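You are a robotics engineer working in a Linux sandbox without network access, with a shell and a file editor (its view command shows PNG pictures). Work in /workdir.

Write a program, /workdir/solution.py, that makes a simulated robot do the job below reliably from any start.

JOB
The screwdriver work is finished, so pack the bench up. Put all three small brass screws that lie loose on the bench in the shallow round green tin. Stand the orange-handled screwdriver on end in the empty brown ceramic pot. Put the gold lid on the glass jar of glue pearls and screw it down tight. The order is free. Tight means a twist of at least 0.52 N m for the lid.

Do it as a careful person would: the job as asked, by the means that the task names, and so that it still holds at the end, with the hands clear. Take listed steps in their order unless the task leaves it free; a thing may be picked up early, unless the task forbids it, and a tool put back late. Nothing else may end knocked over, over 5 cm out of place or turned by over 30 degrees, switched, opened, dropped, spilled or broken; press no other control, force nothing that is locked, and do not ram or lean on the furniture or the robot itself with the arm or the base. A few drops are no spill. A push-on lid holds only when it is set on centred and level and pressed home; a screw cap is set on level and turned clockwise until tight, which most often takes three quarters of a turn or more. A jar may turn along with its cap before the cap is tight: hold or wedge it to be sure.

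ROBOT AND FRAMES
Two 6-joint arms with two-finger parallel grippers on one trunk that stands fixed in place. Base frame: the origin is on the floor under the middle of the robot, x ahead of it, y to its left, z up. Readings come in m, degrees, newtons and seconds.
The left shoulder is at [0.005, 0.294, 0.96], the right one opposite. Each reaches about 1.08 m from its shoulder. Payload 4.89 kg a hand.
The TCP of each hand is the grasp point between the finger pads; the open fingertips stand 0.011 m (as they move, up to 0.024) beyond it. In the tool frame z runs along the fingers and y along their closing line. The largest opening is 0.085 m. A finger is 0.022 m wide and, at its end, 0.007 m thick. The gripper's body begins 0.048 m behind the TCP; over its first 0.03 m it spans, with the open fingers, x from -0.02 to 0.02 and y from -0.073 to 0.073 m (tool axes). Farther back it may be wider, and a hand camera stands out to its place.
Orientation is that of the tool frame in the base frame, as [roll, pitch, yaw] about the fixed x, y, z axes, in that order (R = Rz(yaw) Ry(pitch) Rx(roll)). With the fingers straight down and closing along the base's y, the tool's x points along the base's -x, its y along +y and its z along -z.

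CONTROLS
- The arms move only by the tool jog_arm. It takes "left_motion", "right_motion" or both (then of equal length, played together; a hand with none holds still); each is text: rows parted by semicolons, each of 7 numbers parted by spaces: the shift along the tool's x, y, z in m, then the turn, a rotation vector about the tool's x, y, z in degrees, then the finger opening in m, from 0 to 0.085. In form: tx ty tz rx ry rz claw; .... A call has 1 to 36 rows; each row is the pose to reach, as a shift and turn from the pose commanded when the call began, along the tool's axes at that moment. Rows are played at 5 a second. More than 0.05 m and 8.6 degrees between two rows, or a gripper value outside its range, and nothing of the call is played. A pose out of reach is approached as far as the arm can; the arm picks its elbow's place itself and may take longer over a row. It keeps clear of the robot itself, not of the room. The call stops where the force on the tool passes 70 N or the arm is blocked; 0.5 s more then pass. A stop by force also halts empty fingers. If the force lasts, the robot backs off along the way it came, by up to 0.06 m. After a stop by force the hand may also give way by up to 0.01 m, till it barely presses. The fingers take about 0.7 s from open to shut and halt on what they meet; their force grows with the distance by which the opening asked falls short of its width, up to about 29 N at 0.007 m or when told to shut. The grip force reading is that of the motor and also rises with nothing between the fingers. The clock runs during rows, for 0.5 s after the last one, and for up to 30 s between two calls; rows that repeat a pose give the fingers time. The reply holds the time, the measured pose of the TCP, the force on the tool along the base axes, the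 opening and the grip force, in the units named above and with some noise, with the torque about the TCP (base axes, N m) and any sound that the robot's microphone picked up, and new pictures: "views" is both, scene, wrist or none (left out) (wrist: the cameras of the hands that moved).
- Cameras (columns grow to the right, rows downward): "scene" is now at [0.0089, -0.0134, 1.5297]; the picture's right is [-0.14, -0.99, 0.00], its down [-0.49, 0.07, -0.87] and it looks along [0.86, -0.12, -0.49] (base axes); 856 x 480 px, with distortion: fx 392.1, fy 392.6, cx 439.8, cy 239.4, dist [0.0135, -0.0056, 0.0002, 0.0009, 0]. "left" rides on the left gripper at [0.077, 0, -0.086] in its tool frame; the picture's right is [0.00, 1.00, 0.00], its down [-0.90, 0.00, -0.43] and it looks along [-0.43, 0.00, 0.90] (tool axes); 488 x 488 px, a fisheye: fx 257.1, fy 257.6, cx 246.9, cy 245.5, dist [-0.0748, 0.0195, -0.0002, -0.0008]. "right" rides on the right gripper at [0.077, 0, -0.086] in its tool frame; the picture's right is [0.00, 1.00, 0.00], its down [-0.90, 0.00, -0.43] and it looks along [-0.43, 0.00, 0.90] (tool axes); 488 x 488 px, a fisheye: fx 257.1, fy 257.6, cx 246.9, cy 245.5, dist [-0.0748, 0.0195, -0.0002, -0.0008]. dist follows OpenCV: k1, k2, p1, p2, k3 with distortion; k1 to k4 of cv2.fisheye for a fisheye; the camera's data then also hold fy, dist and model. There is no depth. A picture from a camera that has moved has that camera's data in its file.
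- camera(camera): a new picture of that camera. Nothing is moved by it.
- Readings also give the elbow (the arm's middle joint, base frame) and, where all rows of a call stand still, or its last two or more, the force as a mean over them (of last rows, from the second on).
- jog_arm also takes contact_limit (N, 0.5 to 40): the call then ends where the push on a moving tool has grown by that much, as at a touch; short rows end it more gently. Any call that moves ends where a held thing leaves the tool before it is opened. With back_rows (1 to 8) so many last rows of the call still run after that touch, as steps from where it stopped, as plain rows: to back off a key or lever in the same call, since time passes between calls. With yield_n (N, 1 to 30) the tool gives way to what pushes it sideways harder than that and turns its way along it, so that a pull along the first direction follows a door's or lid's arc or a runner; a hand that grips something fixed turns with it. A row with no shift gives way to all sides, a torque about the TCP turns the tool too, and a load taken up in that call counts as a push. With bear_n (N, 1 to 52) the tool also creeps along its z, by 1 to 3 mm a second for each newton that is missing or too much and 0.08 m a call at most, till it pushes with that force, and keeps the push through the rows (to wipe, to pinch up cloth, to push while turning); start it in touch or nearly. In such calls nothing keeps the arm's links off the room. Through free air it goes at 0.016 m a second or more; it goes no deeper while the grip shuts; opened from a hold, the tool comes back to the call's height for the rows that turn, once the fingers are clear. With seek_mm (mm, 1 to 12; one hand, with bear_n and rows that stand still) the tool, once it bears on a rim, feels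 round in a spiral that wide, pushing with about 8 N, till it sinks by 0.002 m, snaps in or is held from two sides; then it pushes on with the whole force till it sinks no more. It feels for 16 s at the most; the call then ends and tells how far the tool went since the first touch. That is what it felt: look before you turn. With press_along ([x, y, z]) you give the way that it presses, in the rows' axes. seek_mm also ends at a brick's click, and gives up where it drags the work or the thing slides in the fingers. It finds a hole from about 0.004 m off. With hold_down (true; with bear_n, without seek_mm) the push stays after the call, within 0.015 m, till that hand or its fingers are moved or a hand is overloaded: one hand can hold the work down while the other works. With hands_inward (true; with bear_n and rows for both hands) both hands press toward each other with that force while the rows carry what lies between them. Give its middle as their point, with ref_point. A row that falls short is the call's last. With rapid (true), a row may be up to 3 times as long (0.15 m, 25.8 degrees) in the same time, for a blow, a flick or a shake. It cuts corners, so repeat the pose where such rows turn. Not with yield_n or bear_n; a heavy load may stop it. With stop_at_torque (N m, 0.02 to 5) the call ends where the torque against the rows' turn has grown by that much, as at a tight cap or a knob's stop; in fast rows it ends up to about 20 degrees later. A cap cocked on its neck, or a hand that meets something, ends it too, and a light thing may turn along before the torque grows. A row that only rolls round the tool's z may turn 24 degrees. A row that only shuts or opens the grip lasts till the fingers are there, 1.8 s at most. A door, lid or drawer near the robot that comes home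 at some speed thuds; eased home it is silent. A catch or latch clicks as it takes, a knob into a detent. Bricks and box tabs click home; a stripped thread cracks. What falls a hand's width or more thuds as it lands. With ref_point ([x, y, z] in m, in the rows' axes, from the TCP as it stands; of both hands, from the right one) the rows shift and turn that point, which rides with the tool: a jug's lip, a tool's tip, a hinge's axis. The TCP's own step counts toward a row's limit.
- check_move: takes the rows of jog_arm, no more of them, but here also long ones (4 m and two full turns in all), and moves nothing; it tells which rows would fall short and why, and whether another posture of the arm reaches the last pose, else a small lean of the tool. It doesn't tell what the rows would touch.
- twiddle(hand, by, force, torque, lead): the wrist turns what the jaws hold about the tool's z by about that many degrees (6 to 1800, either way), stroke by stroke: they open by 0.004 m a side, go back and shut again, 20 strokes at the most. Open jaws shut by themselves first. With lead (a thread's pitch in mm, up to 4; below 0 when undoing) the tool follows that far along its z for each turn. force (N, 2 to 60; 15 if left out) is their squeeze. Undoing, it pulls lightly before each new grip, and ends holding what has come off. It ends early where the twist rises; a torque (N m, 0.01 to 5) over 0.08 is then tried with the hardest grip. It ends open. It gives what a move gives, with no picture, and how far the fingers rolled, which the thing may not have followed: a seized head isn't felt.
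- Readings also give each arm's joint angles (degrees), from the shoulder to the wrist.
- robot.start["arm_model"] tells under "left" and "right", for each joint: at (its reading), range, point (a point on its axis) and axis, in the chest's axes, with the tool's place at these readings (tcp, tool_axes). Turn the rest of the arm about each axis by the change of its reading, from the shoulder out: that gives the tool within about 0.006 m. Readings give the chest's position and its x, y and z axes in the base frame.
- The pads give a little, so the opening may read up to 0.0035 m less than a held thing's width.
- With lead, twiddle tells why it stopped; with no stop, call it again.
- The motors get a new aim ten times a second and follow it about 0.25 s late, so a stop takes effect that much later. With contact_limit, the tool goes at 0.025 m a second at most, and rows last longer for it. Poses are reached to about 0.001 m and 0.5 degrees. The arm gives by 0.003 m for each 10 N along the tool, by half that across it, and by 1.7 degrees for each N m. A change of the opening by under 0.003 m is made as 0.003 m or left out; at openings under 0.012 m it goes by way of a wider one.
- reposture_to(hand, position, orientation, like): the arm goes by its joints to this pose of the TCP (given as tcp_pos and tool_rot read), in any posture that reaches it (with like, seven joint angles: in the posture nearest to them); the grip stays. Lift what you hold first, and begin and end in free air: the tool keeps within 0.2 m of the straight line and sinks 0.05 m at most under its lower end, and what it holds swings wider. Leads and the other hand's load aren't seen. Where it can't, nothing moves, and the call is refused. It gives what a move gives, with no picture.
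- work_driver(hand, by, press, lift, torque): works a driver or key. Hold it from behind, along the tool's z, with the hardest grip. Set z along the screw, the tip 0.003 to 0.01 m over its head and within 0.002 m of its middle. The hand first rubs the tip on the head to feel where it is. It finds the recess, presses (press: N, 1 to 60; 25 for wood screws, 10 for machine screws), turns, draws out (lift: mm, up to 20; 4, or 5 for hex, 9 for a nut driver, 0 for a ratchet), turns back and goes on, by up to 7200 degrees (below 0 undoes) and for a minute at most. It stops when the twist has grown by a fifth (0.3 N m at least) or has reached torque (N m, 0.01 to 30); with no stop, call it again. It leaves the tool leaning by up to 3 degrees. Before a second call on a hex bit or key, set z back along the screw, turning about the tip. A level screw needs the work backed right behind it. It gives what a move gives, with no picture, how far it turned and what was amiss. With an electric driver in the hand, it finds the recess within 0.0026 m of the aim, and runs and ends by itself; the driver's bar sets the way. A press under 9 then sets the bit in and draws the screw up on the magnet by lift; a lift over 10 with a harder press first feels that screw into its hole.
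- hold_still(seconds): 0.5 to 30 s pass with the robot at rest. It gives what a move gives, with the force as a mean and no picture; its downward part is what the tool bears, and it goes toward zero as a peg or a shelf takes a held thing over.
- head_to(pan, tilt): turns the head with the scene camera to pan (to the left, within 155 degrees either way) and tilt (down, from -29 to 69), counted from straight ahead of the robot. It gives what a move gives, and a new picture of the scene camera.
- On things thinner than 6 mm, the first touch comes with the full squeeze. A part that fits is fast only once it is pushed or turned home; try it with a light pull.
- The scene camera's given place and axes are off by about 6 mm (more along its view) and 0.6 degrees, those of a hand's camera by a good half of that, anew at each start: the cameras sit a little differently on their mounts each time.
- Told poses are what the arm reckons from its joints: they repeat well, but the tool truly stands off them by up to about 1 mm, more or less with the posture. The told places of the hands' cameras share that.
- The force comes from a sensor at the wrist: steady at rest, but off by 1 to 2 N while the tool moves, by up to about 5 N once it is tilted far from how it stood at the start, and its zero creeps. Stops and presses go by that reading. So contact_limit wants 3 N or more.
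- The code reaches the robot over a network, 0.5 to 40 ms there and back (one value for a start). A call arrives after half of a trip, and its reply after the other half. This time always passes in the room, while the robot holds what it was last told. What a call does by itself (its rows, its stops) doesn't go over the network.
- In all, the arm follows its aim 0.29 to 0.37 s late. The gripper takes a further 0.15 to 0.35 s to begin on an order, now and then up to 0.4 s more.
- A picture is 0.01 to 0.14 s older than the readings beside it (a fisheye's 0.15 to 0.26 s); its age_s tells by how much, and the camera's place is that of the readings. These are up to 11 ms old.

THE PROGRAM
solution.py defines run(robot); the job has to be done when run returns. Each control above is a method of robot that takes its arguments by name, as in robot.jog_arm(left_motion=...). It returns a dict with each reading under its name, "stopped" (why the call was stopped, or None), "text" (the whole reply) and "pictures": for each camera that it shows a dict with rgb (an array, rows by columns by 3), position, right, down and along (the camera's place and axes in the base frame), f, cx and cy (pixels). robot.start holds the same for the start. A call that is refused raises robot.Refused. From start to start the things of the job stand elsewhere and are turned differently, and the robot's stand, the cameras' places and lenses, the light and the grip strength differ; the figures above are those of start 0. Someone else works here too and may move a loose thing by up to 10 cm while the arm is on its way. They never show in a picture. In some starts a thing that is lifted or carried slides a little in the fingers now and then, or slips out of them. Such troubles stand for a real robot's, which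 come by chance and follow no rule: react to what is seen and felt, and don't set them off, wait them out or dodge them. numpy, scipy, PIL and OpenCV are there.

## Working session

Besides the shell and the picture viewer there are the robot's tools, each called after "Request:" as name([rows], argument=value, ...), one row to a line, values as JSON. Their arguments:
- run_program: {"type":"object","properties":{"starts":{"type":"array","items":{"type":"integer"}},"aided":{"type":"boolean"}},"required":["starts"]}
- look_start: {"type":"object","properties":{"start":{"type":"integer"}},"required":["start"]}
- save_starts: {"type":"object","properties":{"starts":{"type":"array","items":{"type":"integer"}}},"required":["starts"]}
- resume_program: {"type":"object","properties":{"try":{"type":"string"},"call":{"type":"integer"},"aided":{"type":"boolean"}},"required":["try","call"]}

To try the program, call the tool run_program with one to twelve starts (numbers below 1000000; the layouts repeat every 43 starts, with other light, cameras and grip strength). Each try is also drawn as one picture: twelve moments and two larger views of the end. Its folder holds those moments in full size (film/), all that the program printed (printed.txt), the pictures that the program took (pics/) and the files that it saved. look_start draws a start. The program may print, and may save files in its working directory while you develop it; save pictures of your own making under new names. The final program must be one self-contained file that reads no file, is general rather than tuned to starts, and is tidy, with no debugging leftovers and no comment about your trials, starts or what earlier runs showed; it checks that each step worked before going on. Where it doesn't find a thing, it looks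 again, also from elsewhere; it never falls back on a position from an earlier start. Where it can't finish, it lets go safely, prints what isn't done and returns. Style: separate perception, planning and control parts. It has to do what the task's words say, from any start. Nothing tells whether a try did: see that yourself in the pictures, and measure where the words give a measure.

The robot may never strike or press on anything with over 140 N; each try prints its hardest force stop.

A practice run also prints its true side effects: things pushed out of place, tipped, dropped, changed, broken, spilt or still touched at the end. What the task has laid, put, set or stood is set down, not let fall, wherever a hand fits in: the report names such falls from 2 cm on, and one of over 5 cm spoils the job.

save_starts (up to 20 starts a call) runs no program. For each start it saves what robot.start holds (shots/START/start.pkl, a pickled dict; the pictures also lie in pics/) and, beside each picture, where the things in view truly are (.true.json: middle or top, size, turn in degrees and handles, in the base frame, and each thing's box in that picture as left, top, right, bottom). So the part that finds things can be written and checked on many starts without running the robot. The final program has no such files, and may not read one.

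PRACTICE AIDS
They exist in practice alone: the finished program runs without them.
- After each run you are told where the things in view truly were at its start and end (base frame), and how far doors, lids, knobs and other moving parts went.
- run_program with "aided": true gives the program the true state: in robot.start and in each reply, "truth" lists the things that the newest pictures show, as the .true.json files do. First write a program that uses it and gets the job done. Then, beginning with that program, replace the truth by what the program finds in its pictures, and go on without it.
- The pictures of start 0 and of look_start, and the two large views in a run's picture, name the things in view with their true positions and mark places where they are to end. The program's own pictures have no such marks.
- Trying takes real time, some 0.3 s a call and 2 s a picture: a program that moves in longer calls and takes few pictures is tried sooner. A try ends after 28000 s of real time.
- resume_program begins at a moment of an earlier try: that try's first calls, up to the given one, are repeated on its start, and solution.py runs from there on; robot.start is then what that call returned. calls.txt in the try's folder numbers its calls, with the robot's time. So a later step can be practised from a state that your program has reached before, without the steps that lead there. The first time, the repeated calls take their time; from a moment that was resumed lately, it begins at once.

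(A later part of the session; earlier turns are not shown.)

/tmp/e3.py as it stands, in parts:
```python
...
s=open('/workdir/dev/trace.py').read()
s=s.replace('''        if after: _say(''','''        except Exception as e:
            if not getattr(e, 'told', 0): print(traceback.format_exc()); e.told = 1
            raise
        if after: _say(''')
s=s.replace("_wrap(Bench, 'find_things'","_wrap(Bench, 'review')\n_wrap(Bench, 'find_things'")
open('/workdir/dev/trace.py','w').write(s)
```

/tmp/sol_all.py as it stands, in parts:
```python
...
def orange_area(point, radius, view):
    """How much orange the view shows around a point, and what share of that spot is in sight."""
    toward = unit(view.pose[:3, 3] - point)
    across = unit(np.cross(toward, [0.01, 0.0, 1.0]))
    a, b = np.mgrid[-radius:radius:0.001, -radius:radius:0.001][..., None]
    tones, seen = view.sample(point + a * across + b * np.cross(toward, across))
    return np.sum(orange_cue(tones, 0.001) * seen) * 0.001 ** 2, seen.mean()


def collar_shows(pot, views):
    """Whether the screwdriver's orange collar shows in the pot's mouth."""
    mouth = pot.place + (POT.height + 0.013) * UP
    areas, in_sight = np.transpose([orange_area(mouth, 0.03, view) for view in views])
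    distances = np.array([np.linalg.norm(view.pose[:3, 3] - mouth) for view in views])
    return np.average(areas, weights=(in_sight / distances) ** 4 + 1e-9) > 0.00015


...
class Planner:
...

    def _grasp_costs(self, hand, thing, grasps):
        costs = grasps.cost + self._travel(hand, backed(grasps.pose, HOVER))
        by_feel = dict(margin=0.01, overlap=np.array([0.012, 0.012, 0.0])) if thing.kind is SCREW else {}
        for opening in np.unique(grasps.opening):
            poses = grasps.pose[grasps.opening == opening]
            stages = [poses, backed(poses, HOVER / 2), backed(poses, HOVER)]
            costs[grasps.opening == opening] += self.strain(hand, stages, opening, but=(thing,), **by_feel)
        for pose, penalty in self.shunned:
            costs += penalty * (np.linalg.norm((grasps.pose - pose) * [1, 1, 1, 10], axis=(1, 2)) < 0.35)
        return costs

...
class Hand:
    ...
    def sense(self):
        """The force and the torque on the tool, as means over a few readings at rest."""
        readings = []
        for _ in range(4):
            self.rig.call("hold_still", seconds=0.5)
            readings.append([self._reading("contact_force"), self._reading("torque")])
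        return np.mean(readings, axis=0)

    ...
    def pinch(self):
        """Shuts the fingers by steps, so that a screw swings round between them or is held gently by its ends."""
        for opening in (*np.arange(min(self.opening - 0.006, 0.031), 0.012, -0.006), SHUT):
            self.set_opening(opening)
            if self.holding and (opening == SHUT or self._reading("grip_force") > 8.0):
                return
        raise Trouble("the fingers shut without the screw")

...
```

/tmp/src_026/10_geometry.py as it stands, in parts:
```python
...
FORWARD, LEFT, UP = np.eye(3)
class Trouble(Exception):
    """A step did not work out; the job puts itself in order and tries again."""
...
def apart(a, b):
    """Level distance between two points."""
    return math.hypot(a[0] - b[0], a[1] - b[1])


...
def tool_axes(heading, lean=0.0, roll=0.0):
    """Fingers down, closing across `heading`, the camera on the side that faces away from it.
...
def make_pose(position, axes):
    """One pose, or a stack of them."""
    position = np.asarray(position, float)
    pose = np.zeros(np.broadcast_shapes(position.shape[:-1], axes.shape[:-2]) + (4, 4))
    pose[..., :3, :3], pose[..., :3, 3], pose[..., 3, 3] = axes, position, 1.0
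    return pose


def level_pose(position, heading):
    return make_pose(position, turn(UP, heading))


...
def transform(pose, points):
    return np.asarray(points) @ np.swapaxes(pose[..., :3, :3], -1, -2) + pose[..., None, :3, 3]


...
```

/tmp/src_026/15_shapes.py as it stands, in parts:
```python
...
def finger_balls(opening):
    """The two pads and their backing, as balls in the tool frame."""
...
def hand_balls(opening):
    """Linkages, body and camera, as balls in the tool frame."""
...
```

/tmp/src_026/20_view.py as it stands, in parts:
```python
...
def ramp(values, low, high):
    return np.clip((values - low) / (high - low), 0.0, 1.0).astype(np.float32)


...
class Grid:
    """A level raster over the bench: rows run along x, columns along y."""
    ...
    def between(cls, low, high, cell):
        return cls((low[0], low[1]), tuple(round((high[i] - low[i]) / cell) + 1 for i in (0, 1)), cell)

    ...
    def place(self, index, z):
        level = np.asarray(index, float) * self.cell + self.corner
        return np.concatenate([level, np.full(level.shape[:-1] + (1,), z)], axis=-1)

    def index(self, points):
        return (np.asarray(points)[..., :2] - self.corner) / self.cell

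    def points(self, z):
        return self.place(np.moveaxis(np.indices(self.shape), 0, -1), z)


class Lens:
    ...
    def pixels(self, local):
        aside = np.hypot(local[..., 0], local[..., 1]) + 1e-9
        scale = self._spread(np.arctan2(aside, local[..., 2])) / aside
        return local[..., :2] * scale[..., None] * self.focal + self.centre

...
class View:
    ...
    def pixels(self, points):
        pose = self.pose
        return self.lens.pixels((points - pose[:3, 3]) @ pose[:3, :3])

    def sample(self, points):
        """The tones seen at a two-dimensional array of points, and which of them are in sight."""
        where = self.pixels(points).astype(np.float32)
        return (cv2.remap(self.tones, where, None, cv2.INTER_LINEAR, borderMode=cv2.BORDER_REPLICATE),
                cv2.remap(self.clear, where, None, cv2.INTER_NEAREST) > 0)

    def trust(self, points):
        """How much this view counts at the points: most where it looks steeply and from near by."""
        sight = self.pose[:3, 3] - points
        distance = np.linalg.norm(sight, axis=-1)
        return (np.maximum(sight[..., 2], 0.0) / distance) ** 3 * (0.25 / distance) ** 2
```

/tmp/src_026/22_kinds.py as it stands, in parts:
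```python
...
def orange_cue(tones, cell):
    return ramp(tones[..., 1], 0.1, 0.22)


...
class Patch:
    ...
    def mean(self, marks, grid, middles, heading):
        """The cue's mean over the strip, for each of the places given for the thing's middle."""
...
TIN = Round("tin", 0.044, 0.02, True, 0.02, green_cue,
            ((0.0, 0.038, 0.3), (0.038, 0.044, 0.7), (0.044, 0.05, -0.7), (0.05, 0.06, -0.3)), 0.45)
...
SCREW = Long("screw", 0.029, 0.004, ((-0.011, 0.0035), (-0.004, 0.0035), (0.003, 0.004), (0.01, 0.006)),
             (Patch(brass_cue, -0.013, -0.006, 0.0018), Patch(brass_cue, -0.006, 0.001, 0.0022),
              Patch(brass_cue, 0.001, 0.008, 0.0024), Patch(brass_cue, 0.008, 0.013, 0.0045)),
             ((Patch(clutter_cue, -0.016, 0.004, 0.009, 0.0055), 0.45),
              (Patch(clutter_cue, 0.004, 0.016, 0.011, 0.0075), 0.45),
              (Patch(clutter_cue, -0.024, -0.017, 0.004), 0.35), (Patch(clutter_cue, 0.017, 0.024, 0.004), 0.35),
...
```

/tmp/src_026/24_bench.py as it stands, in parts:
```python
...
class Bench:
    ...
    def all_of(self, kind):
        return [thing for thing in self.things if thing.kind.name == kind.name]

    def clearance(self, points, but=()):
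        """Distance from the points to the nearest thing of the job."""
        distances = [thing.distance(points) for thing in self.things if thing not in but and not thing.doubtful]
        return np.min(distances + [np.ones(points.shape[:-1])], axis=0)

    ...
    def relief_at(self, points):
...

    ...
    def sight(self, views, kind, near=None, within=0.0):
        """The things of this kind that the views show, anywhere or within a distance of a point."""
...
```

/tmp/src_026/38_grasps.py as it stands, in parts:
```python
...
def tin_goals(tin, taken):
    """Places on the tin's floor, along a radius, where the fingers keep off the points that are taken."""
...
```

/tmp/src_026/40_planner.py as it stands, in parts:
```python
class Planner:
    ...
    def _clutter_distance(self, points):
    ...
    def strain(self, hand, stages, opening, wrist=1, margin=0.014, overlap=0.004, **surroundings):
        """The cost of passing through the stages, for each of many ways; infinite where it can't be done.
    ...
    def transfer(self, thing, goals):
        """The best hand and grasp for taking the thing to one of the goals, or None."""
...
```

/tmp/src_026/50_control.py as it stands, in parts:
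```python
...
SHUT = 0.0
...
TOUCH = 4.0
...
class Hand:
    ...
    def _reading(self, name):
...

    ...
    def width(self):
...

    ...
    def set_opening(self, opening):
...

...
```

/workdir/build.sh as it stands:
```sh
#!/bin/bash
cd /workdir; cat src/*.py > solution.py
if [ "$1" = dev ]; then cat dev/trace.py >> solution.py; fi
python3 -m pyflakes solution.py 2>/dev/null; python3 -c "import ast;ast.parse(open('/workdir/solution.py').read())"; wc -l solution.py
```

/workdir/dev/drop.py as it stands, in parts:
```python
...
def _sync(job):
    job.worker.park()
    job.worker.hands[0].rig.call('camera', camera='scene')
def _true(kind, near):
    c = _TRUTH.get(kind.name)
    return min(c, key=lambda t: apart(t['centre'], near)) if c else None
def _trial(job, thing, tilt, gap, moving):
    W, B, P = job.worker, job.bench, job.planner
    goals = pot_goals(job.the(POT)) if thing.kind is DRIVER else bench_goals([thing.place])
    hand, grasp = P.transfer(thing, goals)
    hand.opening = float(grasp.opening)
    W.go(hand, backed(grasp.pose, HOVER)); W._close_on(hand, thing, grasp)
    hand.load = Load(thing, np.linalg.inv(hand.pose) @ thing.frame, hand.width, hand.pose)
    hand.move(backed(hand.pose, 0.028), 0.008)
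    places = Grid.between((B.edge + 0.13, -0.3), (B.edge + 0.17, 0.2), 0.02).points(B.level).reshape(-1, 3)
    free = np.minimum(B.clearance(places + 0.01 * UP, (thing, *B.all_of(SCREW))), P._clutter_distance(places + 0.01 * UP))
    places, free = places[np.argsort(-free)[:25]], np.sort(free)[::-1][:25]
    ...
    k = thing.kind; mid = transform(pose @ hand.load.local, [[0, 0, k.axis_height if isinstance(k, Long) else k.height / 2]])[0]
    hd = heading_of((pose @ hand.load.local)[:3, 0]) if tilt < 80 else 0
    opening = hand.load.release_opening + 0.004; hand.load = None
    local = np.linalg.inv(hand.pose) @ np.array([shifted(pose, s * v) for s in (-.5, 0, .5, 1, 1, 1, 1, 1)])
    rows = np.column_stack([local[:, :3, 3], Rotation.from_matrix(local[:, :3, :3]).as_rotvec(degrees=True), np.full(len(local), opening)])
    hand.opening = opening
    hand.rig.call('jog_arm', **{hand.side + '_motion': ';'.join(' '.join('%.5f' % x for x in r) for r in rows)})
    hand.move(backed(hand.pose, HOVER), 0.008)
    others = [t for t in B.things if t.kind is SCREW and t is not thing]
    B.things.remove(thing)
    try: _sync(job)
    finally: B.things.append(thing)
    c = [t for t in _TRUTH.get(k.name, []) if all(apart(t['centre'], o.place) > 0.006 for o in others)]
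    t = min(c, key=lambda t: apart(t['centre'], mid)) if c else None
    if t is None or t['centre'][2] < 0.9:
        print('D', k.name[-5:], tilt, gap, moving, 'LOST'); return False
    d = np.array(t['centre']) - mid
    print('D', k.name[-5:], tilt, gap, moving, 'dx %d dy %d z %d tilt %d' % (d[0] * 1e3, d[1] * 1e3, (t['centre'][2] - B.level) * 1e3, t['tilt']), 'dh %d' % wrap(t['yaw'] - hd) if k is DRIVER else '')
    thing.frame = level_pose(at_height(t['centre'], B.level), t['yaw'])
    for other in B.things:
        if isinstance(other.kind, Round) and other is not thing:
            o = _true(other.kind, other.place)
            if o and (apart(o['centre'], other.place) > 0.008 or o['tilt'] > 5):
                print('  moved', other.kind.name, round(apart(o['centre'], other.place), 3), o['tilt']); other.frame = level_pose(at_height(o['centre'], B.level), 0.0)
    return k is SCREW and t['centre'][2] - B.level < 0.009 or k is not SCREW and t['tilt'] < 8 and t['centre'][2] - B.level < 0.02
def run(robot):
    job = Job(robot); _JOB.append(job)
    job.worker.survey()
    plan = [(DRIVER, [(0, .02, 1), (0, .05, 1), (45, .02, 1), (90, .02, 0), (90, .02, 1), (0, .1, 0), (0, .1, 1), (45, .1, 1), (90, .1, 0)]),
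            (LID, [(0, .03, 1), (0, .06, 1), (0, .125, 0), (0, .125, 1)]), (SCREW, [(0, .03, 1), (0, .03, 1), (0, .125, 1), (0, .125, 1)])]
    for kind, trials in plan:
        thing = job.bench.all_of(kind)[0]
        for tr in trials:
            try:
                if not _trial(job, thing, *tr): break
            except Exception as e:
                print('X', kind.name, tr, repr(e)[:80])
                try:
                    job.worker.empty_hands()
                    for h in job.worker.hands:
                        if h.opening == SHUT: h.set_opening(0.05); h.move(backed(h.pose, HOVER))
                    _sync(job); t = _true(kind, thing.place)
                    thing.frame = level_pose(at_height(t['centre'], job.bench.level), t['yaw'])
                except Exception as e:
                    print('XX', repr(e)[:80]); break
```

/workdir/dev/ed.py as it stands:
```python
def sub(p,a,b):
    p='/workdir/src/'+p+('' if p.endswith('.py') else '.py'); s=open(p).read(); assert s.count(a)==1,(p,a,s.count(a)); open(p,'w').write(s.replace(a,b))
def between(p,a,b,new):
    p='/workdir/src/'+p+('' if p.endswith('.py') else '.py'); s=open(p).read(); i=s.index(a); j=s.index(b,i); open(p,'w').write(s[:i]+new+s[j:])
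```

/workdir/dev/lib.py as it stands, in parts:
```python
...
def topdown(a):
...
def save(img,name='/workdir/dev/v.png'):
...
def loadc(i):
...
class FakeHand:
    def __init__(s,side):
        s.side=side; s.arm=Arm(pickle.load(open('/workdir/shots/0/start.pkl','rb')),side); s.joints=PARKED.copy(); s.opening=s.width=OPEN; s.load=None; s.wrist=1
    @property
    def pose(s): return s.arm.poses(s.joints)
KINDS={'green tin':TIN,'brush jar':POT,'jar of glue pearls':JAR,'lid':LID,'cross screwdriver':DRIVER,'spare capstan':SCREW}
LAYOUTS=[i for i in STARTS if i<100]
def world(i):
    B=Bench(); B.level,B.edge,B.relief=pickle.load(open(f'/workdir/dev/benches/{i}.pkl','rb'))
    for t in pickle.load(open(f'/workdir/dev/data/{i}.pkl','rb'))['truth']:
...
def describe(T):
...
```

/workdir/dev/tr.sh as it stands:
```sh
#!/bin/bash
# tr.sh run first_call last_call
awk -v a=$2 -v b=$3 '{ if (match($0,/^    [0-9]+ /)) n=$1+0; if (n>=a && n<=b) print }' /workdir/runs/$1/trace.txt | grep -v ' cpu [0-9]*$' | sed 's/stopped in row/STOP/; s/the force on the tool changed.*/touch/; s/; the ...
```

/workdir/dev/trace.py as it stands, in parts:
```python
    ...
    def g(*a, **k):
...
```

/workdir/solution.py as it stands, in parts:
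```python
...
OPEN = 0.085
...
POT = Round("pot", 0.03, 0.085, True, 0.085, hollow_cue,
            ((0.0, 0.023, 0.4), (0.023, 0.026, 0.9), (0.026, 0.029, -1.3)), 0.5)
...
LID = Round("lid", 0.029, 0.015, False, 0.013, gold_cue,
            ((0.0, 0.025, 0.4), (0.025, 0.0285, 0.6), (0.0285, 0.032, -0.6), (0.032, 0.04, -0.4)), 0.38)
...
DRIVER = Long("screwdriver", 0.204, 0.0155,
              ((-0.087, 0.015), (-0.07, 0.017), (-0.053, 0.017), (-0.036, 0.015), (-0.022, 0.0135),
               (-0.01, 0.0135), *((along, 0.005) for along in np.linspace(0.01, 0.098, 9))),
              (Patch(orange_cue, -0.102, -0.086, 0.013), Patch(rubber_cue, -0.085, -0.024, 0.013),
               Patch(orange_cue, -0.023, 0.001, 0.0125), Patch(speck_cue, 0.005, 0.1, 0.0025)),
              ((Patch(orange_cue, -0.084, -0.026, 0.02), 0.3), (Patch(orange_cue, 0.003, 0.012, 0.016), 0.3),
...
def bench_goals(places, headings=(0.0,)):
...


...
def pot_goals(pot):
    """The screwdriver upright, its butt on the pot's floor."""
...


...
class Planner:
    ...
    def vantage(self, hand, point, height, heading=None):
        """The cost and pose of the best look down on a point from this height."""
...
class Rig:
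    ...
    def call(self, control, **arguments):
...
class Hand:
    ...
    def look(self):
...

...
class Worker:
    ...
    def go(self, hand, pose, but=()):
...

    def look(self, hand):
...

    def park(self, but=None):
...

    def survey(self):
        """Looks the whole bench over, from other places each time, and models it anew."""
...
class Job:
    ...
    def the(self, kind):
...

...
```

View /workdir/runs/027_start21/film.png

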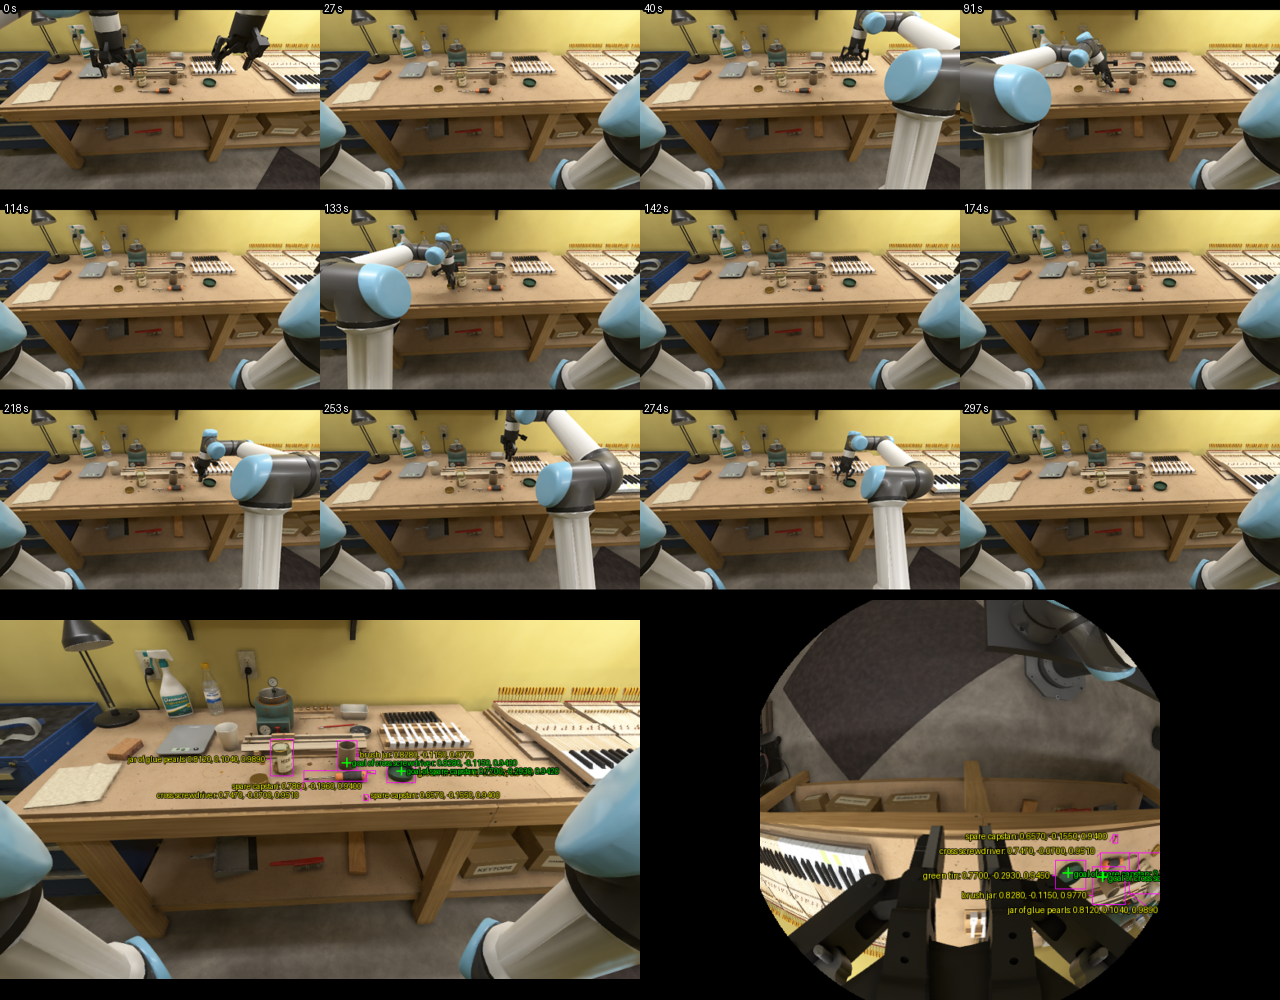

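```bash
cd /workdir && ls runs/027_start21/pics | tail -20; python3 - <<'E'
import cv2,glob,numpy as np
fs=sorted(glob.glob('/workdir/runs/027_start21/pics/*scene.png')); print(fs)
ims=[cv2.resize(cv2.imread(f)[110:230,330:640],None,fx=2.2,fy=2.2,interpolation=cv2.INTER_CUBIC) for f in fs[-6:]]
cv2.imwrite('/workdir/dev/v.png',np.vstack([np.hstack(ims[i:i+2]) for i in (0,2,4)]))
E
```

```text
018_right.json
018_right.png
021_right.json
021_right.png
023_right.json
023_right.png
026_right.json
026_right.png
041_scene.json
041_scene.png
053_scene.json
053_scene.png
063_scene.json
063_scene.png
080_scene.json
080_scene.png
094_scene.json
094_scene.png
110_scene.json
110_scene.png
['/workdir/runs/027_start21/pics/000_scene.png', '/workdir/runs/027_start21/pics/041_scene.png', '/workdir/runs/027_start21/pics/053_scene.png', '/workdir/runs/027_start21/pics/063_scene.png', '/workdir/runs/027_start21/pics/080_scene.png', '/workdir/runs/027_start21/pics/094_scene.png', '/workdir/runs/027_start21/pics/110_scene.png']
```

View /workdir/dev/v.png

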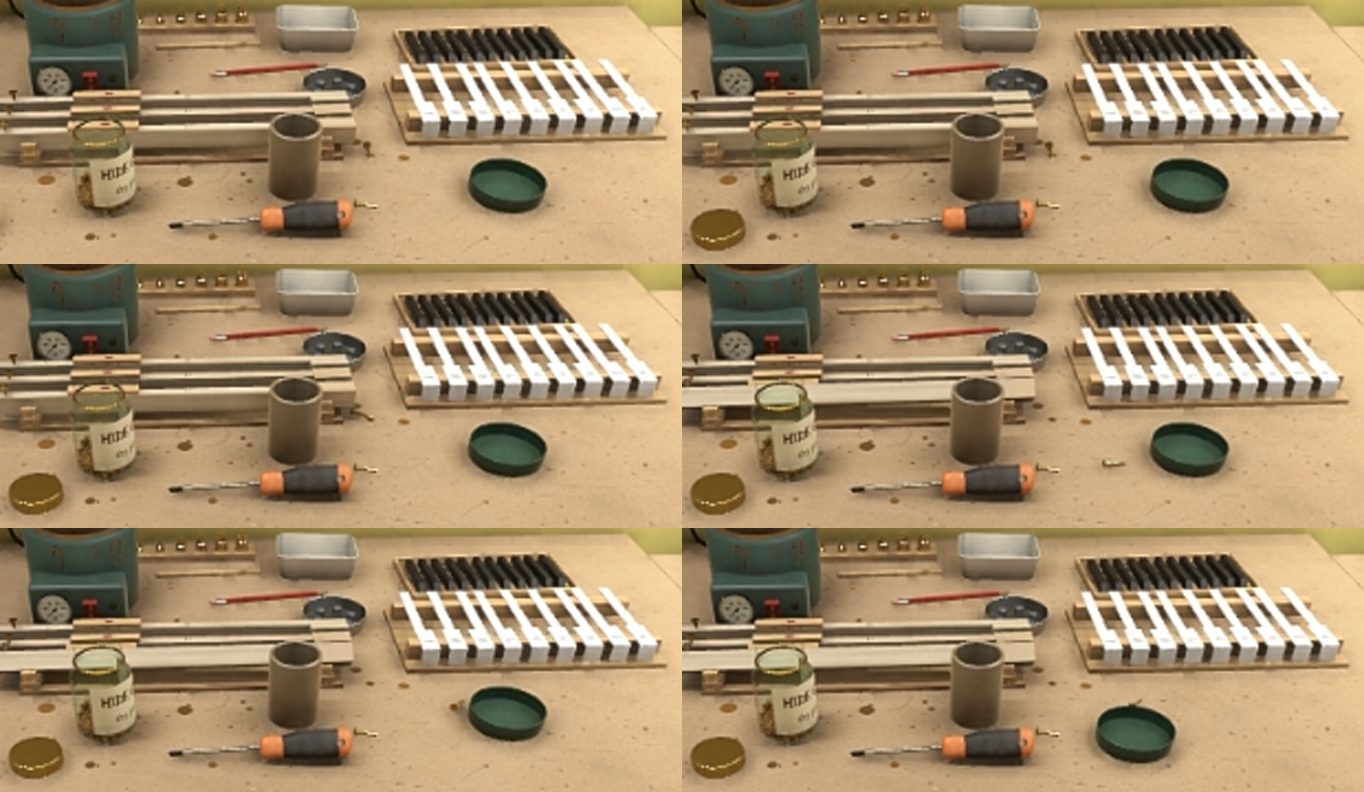

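```bash
cd /workdir && dev/tr.sh 027_start21 43 66 190; grep -A8 "level" runs/027_start21/trace.txt; for r in 024_start21 025_start21; do grep -A1 "^transfer screw " runs/$r/trace.txt | grep -- '->' ; done
```

```text
    43 165s r jog 3  (0.8994 -0.2200 0.0280 h83 l-24 r-10) w0.0319 [-5.9, 2.8, 10.4] g3 Tz 0.01 
    44 167s r jog 3  (0.8994 -0.2200 0.0280 h83 l-24 r-10) w0.0277 [-6.4, 2.2, 10.9] g5 Tz 0.0 
    45 169s r jog 3  (0.8992 -0.2200 0.0277 h83 l-24 r-9) w0.0171 [-0.8, 0.6, 0.8] g0 Tz 0.01 STOP 2 (right hand): the held thing left the tool
    46 174s r jog 25  (0.4159 -0.6152 0.3179 h0 l0 r0) w0.0199 [0.3, 0.4, -0.4] g0 Tz 0.0 
    47 camera scene pic 11
  -> right (0.8960 -0.2192 0.0233 h67 l0 r0) o0.036 cost 7.9
    48 193s r jog 23  (0.8963 -0.2201 0.0808 h67 l0 r0) w0.0361 [-0.3, -0.1, 0.2] g0 Tz 0.03 
    49 198s r jog 22 c (0.8955 -0.2192 0.0224 h67 l0 r0) w0.0361 [0.3, 0.0, 0.8] g0 Tz 0.01 STOP 22 (right hand): touch
    50 199s r jog 2  (0.8955 -0.2192 0.0224 h67 l0 r0) w0.0361 [0.2, 0.0, 0.3] g0 Tz 0.02 
    51 200s r jog 3  (0.8957 -0.2193 0.0230 h67 l0 r0) w0.0291 [0.9, -0.6, 2.1] g0 Tz 0.01 
    52 202s r jog 3  (0.8954 -0.2192 0.0233 h67 l0 r0) w0.0244 [-0.1, -0.3, 3.4] g1 Tz 0.02 
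    53 204s r jog 3  (0.8959 -0.2193 0.0236 h67 l0 r0) w0.0171 [-1.1, -0.3, 3.4] g1 Tz 0.01 
    54 205s r jog 3  (0.8958 -0.2193 0.0236 h67 l0 r0) w0.0115 [0.0, -0.6, 3.3] g1 Tz 0.01 
    55 211s r jog 3  (0.8955 -0.2193 0.0235 h67 l0 r0) w0.0039 [-0.1, -0.3, 2.7] g9 Tz 0.03 
    56 213s r jog 5  (0.8953 -0.2191 0.0501 h67 l0 r0) w0.0039 [0.0, -0.2, -0.8] g8 Tz -0.01 
    57 218s r jog 18  (0.7921 -0.2915 0.0552 h100 l0 r0) w0.0039 [-0.2, 0.2, 0.1] g8 Tz 0.01 
    58 220s r jog 8  (0.7916 -0.2115 0.0555 h100 l0 r0) w0.0179 [-0.1, -0.3, 0.0] g0 Tz 0.0 
    59 222s r jog 9  (0.7918 -0.2117 0.1157 h100 l0 r0) w0.0179 [0.2, -0.2, -0.3] g0 Tz -0.01 
    60 227s r jog 21  (0.4174 -0.6148 0.3215 h0 l0 r0) w0.0179 [0.1, 0.1, -0.4] g0 Tz 0.0 
    61 camera scene pic 12
  -> right (0.7908 -0.2660 0.0242 h91 l0 r0) o0.028 cost 0.2
    62 233s r jog 21  (0.7909 -0.2674 0.0835 h91 l0 r0) w0.0280 [-0.1, -0.1, -0.1] g0 Tz 0.01 
    63 238s r jog 23 c (0.7908 -0.2656 0.0230 h91 l0 r0) w0.0280 [-0.1, -0.3, 0.6] g0 Tz 0.02 STOP 22 (right hand): touch
    64 239s r jog 2  (0.7909 -0.2656 0.0230 h91 l0 r0) w0.0280 [-0.1, -0.1, 0.0] g0 Tz 0.01 
    65 241s r jog 3  (0.7908 -0.2656 0.0234 h91 l0 r0) w0.0221 [0.1, -0.1, 0.8] g0 Tz 0.0 
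    66 242s r jog 3  (0.7906 -0.2657 0.0236 h91 l0 r0) w0.0160 [-0.2, -0.2, 0.6] g0 Tz 0.01 
  -> level 0.9357 edge 0.622
     tin (0.8068 -0.3659 h0) fit 0.80 err (-1 0) z0.010 yaw-152 tilt0
     pot (0.8280 -0.1155 h0) fit 0.92 err (0 -1) z0.042 yaw+140 tilt0
     jar (0.8124 0.1047 h0) fit 0.61 err (0 1) z0.054 yaw+22 tilt0
     lid (0.7722 0.2509 h0) fit 0.72 err (2 1) z0.007 yaw+90 tilt0
     screwdriver (0.7300 0.0105 h87) fit 0.45 err (0 1) z0.015 yaw+1 tilt0
     screw (0.9035 -0.2190 h-172) fit 0.67 err (2 0) z0.005 yaw-175 tilt0
     screw (0.6570 -0.1545 h-178) fit 0.58 err (0 1) z0.005 yaw-3 tilt0
     screw (0.7860 -0.1940 h77) fit 0.57 err (0 2) z0.005 yaw-3 tilt0
  -> right (0.9025 -0.2182 0.0238 h55 l8 r0) o0.044 cost 2.5
  -> right (0.9005 -0.2197 0.0238 h57 l8 r0) o0.044 cost 2.0
  -> right (0.8890 -0.2214 0.0210 h37 l0 r0) o0.052 cost 2.1
  -> right (0.9016 -0.2187 0.0238 h54 l8 r0) o0.044 cost 2.4
  -> right (0.8882 -0.2224 0.0211 h42 l0 r0) o0.052 cost 2.0
  -> right (0.6475 -0.1547 0.0244 h1 l0 r0) o0.028 cost 0.2
  -> right (0.6470 -0.1552 0.0244 h1 l0 r0) o0.028 cost 0.0
  -> right (0.7880 -0.1852 0.0244 h-103 l0 r0) o0.028 cost 0.9
  -> right (0.7875 -0.1856 0.0244 h-99 l0 r0) o0.028 cost 0.8
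```

```bash
cd /workdir && dev/tr.sh 027_start21 37 43 190; cat > /tmp/g1.py <<'E'
import glob,re,numpy as np
rows=[]
for d in sorted(glob.glob('/workdir/runs/02[2-7]*')):
    L=open(d+'/trace.txt').read().split('\n'); i=0
    P=[]
    for l in L:
        m=re.match(r'    (\d+) (\d+)s (\w) jog (\d+) (\w*) \((\S+) (\S+) (\S+) h(\S+) l(\S+) r(\S+)\) w(\S+) \[(.*?)\] g(\d+)',l)
        if m: P.append((int(m[1]),int(m[4]),m[5],float(m[8]),int(m[10]),int(m[11]),float(m[12]),np.array(eval(m[13])),int(m[14])))
    for i,p in enumerate(P):
        if p[2]=='c' and p[3]<0.034 and 0.02<p[6]<0.056 and p[8]<3 and abs(p[4]+25)>2.5 and i+3<len(P) and P[i+1][1]==2:
            seq=[]; j=i+2
            while j<len(P) and P[j][1]==3 and P[j][6]<P[j-1][6]+0.001: seq.append(P[j]); j+=1
            if seq and seq[-1][6]<0.033:
                f0=P[i-1][7]
                rows.append((max(np.hypot(*(s[7]-f0)[:2]) for s in seq),max((s[7]-f0)[2] for s in seq),max([(s[7]-f0)[2] for s in seq[:-1]]+[0]),d[-11:],p[0],p[4],p[5],seq[-1][6]))
print(len(rows))
for r in sorted(rows,key=lambda r:-r[0])[:10]: print('%.1f %.1f %.1f'%r[:3],r[3:])
print()
for r in sorted(rows,key=lambda r:-r[1])[:14]: print('%.1f %.1f %.1f'%r[:3],r[3:])
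E
python3 /tmp/g1.py
```

```text
    37 138s l jog 9  (0.7515 0.2386 0.1131 h-65 l-1 r0) w0.0776 [0.4, -0.2, -0.4] g0 Tz -0.02 
    38 142s l jog 20  (0.4180 0.6181 0.3179 h0 l0 r0) w0.0776 [0.6, -0.3, 0.3] g0 Tz -0.01 
    39 camera scene pic 10
  -> right (0.9003 -0.2196 0.0289 h83 l-24 r-10) o0.048 cost 12.7
    40 158s r jog 23  (0.8933 -0.1950 0.0840 h83 l-24 r-10) w0.0479 [-0.5, 0.2, -0.4] g0 Tz 0.03 
    41 163s r jog 23 c (0.9006 -0.2203 0.0273 h82 l-24 r-10) w0.0484 [0.3, 2.0, 2.7] g0 Tz -0.01 
    42 164s r jog 2  (0.9003 -0.2204 0.0268 h83 l-24 r-10) w0.0487 [-1.4, 2.4, 7.9] g2 Tz -0.05 
    43 165s r jog 3  (0.8994 -0.2200 0.0280 h83 l-24 r-10) w0.0319 [-5.9, 2.8, 10.4] g3 Tz 0.01 Traceback (most recent call last):
  File "/tmp/g1.py", line 4, in <module>
    L=open(d+'/trace.txt').read().split('\n'); i=0
      ~~~~^^^^^^^^^^^^^^^^
FileNotFoundError: [Errno 2] No such file or directory: '/workdir/runs/023_start1/trace.txt'
```

```bash
cd /workdir && sed -i "s#glob.glob('/workdir/runs/02\[2-7\]\*')#[f[:-10] for f in glob.glob('/workdir/runs/0[12]*/trace.txt')]#" /tmp/g1.py && python3 /tmp/g1.py
```

```text
106
3.8 8.2 8.0 ('025_start21', 27, 0, 0, 0.0039)
2.9 3.2 1.4 ('/026_start8', 27, 0, 0, 0.0103)
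2.8 5.3 5.3 ('024_start28', 146, -40, -10, 0.0096)
2.4 5.3 5.3 ('/025_start5', 63, 0, -5, 0.004)
2.4 9.0 9.0 ('027_start12', 71, -16, 0, 0.0106)
2.2 2.7 2.3 ('027_start11', 50, 0, 0, 0.0103)
2.1 3.1 3.1 ('/026_start8', 45, 24, 0, 0.0099)
2.0 3.5 3.5 ('027_start29', 74, 0, 0, 0.0104)
2.0 2.5 1.3 ('026_start22', 133, 0, 0, 0.0104)
2.0 3.7 3.5 ('024_start28', 80, -16, -5, 0.0104)

1.8 11.6 7.3 ('027_start21', 75, -16, 5, 0.0053)
2.4 9.0 9.0 ('027_start12', 71, -16, 0, 0.0106)
3.8 8.2 8.0 ('025_start21', 27, 0, 0, 0.0039)
1.3 7.9 0.0 ('/022_start5', 113, 8, -5, 0.0)
1.0 6.5 0.0 ('/022_start3', 42, 0, 0, 0.0104)
1.8 5.6 5.6 ('027_start23', 60, -16, 0, 0.0041)
2.8 5.3 5.3 ('024_start28', 146, -40, -10, 0.0096)
2.4 5.3 5.3 ('/025_start5', 63, 0, -5, 0.004)
1.2 4.9 3.2 ('/027_start1', 67, 8, 0, 0.0104)
1.7 4.8 3.7 ('026_start22', 27, 32, 0, 0.0099)
1.5 4.4 4.4 ('024_start21', 27, 8, 0, 0.0)
0.9 3.8 3.8 ('026_start18', 64, 0, 0, 0.0103)
0.4 3.8 3.8 ('/027_start1', 41, 0, 0, 0.0104)
2.0 3.7 3.5 ('024_start28', 80, -16, -5, 0.0104)
```

```bash
cd /workdir && cat > /tmp/e1.py <<'E'
exec(open('/workdir/dev/ed.py').read())
sub('40_planner','''    def _grasp_costs(self, hand, thing, grasps):''','''    def _snag_costs(self, thing, poses, opening, width):
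        """What it costs that the closing fingers may catch hold of something else."""
        pads = np.vstack([finger_balls(each) for each in np.linspace(opening, width, 5)])
        centres = transform(poses, pads[:, :3])
        gaps = np.minimum(self._clutter_distance(centres), self.bench.clearance(centres, (thing,))) - pads[:, 3]
        return (np.minimum(gaps.min(axis=1), 0) / 0.0015) ** 2

    def _grasp_costs(self, hand, thing, grasps):''')
sub('40_planner','''            costs[grasps.opening == opening] += self.strain(hand, stages, opening, but=(thing,), **by_feel)
''','''            costs[grasps.opening == opening] += (self.strain(hand, stages, opening, but=(thing,), **by_feel)
                                                 + self._snag_costs(thing, poses, opening, grasps.width[0]))
''')
sub('50_control','''    @property
    def twist(self):''','''    @property
    def force(self):
        return np.array(self._reading("contact_force"))

    @property
    def twist(self):''')
sub('50_control','''        for opening in (*np.arange(min(self.opening - 0.006, 0.031), 0.012, -0.006), SHUT):
            self.set_opening(opening)
''','''        before = self.force
        for opening in (*np.arange(min(self.opening - 0.006, 0.031), 0.012, -0.006), SHUT):
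            self.set_opening(opening)
            if apart(self.force, before) > TOUCH:
                raise Trouble("a finger catches on something beside the screw")
''')
sub('50_control','''readings.append([self._reading("contact_force"), self._reading("torque")])''','''readings.append([self.force, self._reading("torque")])''')
sub('24_bench','''    return np.sum(orange_cue(tones, 0.001) * seen) * 0.001 ** 2, seen.mean()''','''    return np.sum(ramp(tones[..., 1], 0.22, 0.32) * seen) * 0.001 ** 2, seen.mean()''')
sub('24_bench','''"""How much orange the view shows around a point, and what share of that spot is in sight."""''','''"""How much bright orange the view shows around a point, and what share of that spot is in sight."""''')
sub('24_bench','''** 4 + 1e-9) > 0.00015''','''** 4 + 1e-9) > 0.00019''')
E
python3 /tmp/e1.py && cat > /tmp/k1.py <<'E'
exec(open('/workdir/dev/lib.py').read())
B,H,P=world(21)
s=max(B.all_of(SCREW),key=lambda t:t.place[0]); print(s.place,s.heading)
for pos,h,l,r,o in (((0.9003,-0.2196,0.0289),83,-24,-10,0.048),((0.896,-0.2192,0.0233),67,0,0,0.036),((0.9025,-0.2182,0.0238),55,8,0,0.044),((0.889,-0.2214,0.021),37,0,0,0.052)):
    T=make_pose(np.array(pos)+0.935*UP,tool_axes(h,l,r))[None]; print(h,P._snag_costs(s,T,o,0.008))
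tin=B.all_of(TIN)[0]
T=make_pose(np.array((0.831,-0.3133,0.0269))+0.935*UP,tool_axes(-17,-16,5))[None]; print('tin',P._snag_costs(s,T,0.044,0.008))
for hd in (s.heading,s.heading+180):
    s.frame=level_pose(s.place,hd); t=time.time(); h,g=P.transfer(s,tin_goals(tin,np.zeros((0,3)))); print(describe(g.pose),g.opening,g.cost,time.time()-t)
s.frame=level_pose([0.841,-0.315,B.level],132.); t=time.time(); h,g=P.transfer(s,tin_goals(tin,np.zeros((0,3)))); print(describe(g.pose),g.pose[:3,3],g.opening,g.cost,time.time()-t)
E
OMP_NUM_THREADS=1 python3 /tmp/k1.py
```

```text
[ 0.901      -0.219       0.93580459] 3.0000000000000004
83 [0.]
67 [0.]
55 [0.]
37 [0.]
tin [30.18571021]
h54 l8 r0 0.044 2.4729680060743795 2.98500657081604
h35 l0 r0 0.048 1.6951253427360626 1.2138121128082275
h89 l0 r0 [ 0.83163217 -0.30459597  0.95527382] 0.056 2.0055361929051605 2.1774048805236816
```

```bash
cd /workdir && cat > /tmp/k2.py <<'E'
exec(open('/workdir/dev/lib.py').read())
sc,V,tr,off,z=loadc(21); B,H,P=world(21)
g=Grid.between((0.84,-0.30),(1.0,-0.08),0.0004)
ims=[]
for zz in (0.0,0.04):
    pts=g.points(z+zz); best=sorted(V,key=lambda v:-v.trust(np.array([0.9,-0.2,z]))*v.sample(np.array([[[0.9,-0.2,z+zz]]]))[1][0,0])[0]
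    w=best.pixels(pts).astype(np.float32); im=cv2.remap(best.rgb,w,None,cv2.INTER_CUBIC).copy()
    rel=B.relief_at(pts.reshape(-1,3)).reshape(g.shape)
    cs,_=cv2.findContours((rel>0).astype('u1'),cv2.RETR_LIST,cv2.CHAIN_APPROX_NONE); cv2.drawContours(im,cs,-1,(255,0,0),1)
    T=make_pose(np.array((0.9003,-0.2196,0.0289))+0.935*UP,tool_axes(83,-24,-10))
    for o,c in ((0.032,(0,0,255)),):
        b=np.vstack([finger_balls(o),hand_balls(o)]); p=transform(T,b[:,:3])
        for q,r in zip(p,b[:,3]):
            if q[2]-r<z+0.046: cv2.circle(im,tuple(int(v) for v in g.index(q)[::-1]),int(r/g.cell),c,1)
    ims.append(topdown(im)); print(best.pose[:3,3],np.unique(rel))
save(np.hstack(ims))
E
OMP_NUM_THREADS=1 python3 /tmp/k2.py
```

```text
[ 0.77717739 -0.20752327  1.17908897] [0.    0.03  0.033 0.036 0.039 0.042 0.045 0.048]
[ 0.77717739 -0.20752327  1.17908897] [0.    0.03  0.033 0.036 0.039 0.042 0.045 0.048]
```

View /workdir/dev/v.png

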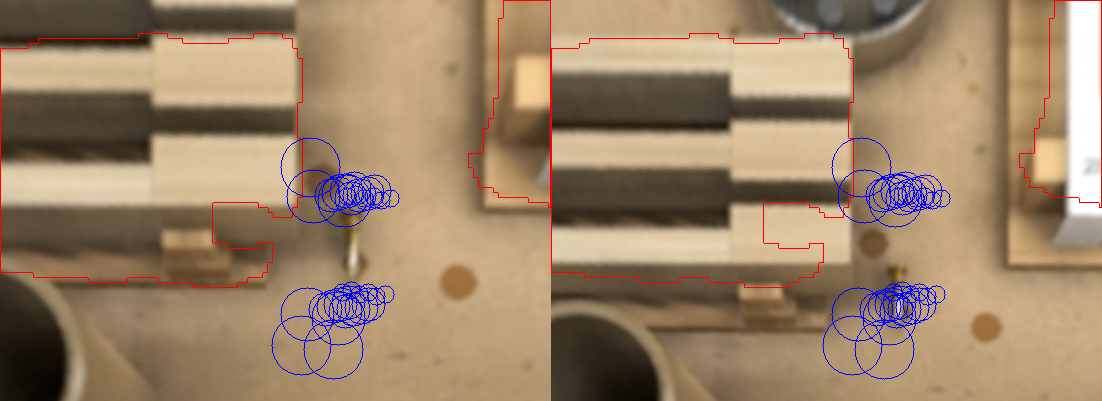

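```bash
cd /workdir && cat > /tmp/e1.py <<'E'
exec(open('/workdir/dev/ed.py').read())
sub('50_control','np.arange(min(self.opening - 0.006, 0.031), 0.012, -0.006)','np.arange(self.opening - 0.006, 0.012, -0.006)')
s=open('/workdir/dev/drop.py').read()
s=s.replace("""    job.worker.park()
    job.worker.hands[0].rig.call('camera', camera='scene')
""","""    job.worker.park()
    job.worker.hands[0].rig.call('camera', camera='scene')
    if 'lid' not in _TRUTH and job.lid_now:
        h = job.worker.hands[0]; h.opening = OPEN
        job.worker.go(h, job.planner.vantage(h, np.array([0.72, job.lid_now, 0]), 0.3)[1]); h.look()
""")
s=s.replace("    others = [t","    job.lid_now = kind_is_lid * (mid[1] + 1e-6)\n    others = [t").replace("    W, B, P = job","    kind_is_lid = thing.kind is LID\n    W, B, P = job")
s=s.replace("k is not SCREW and t['tilt'] < 8 and t['centre'][2] - B.level < 0.02","k is not SCREW and (k is DRIVER or t['tilt'] < 8) and t['centre'][2] - B.level < 0.02")
s=s.replace("    job.worker.survey()\n","    job.worker.survey(); job.lid_now = 0\n")
s=s[:s.index("    plan = [")]+"""    plan = [(LID, [(0, .03, 1), (0, .125, 0), (0, .125, 1)]),
            (DRIVER, [(45, .02, 1), (90, .02, 0), (90, .02, 1), (0, .06, 1), (0, .1, 1), (45, .1, 1), (90, .1, 0), (90, .1, 1)])]
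"""+s[s.index("    for kind, trials in plan"):]
s=s.replace("goals = pot_goals(job.the(POT)) if thing.kind is DRIVER else bench_goals([thing.place])","goals = bench_goals([thing.place], [thing.heading])")
open('/workdir/dev/drop.py','w').write(s)
E
python3 /tmp/e1.py; ./build.sh dev && cat dev/drop.py >> solution.py && python3 -c "import ast;ast.parse(open('solution.py').read())"
```

```text
2000 solution.py
```

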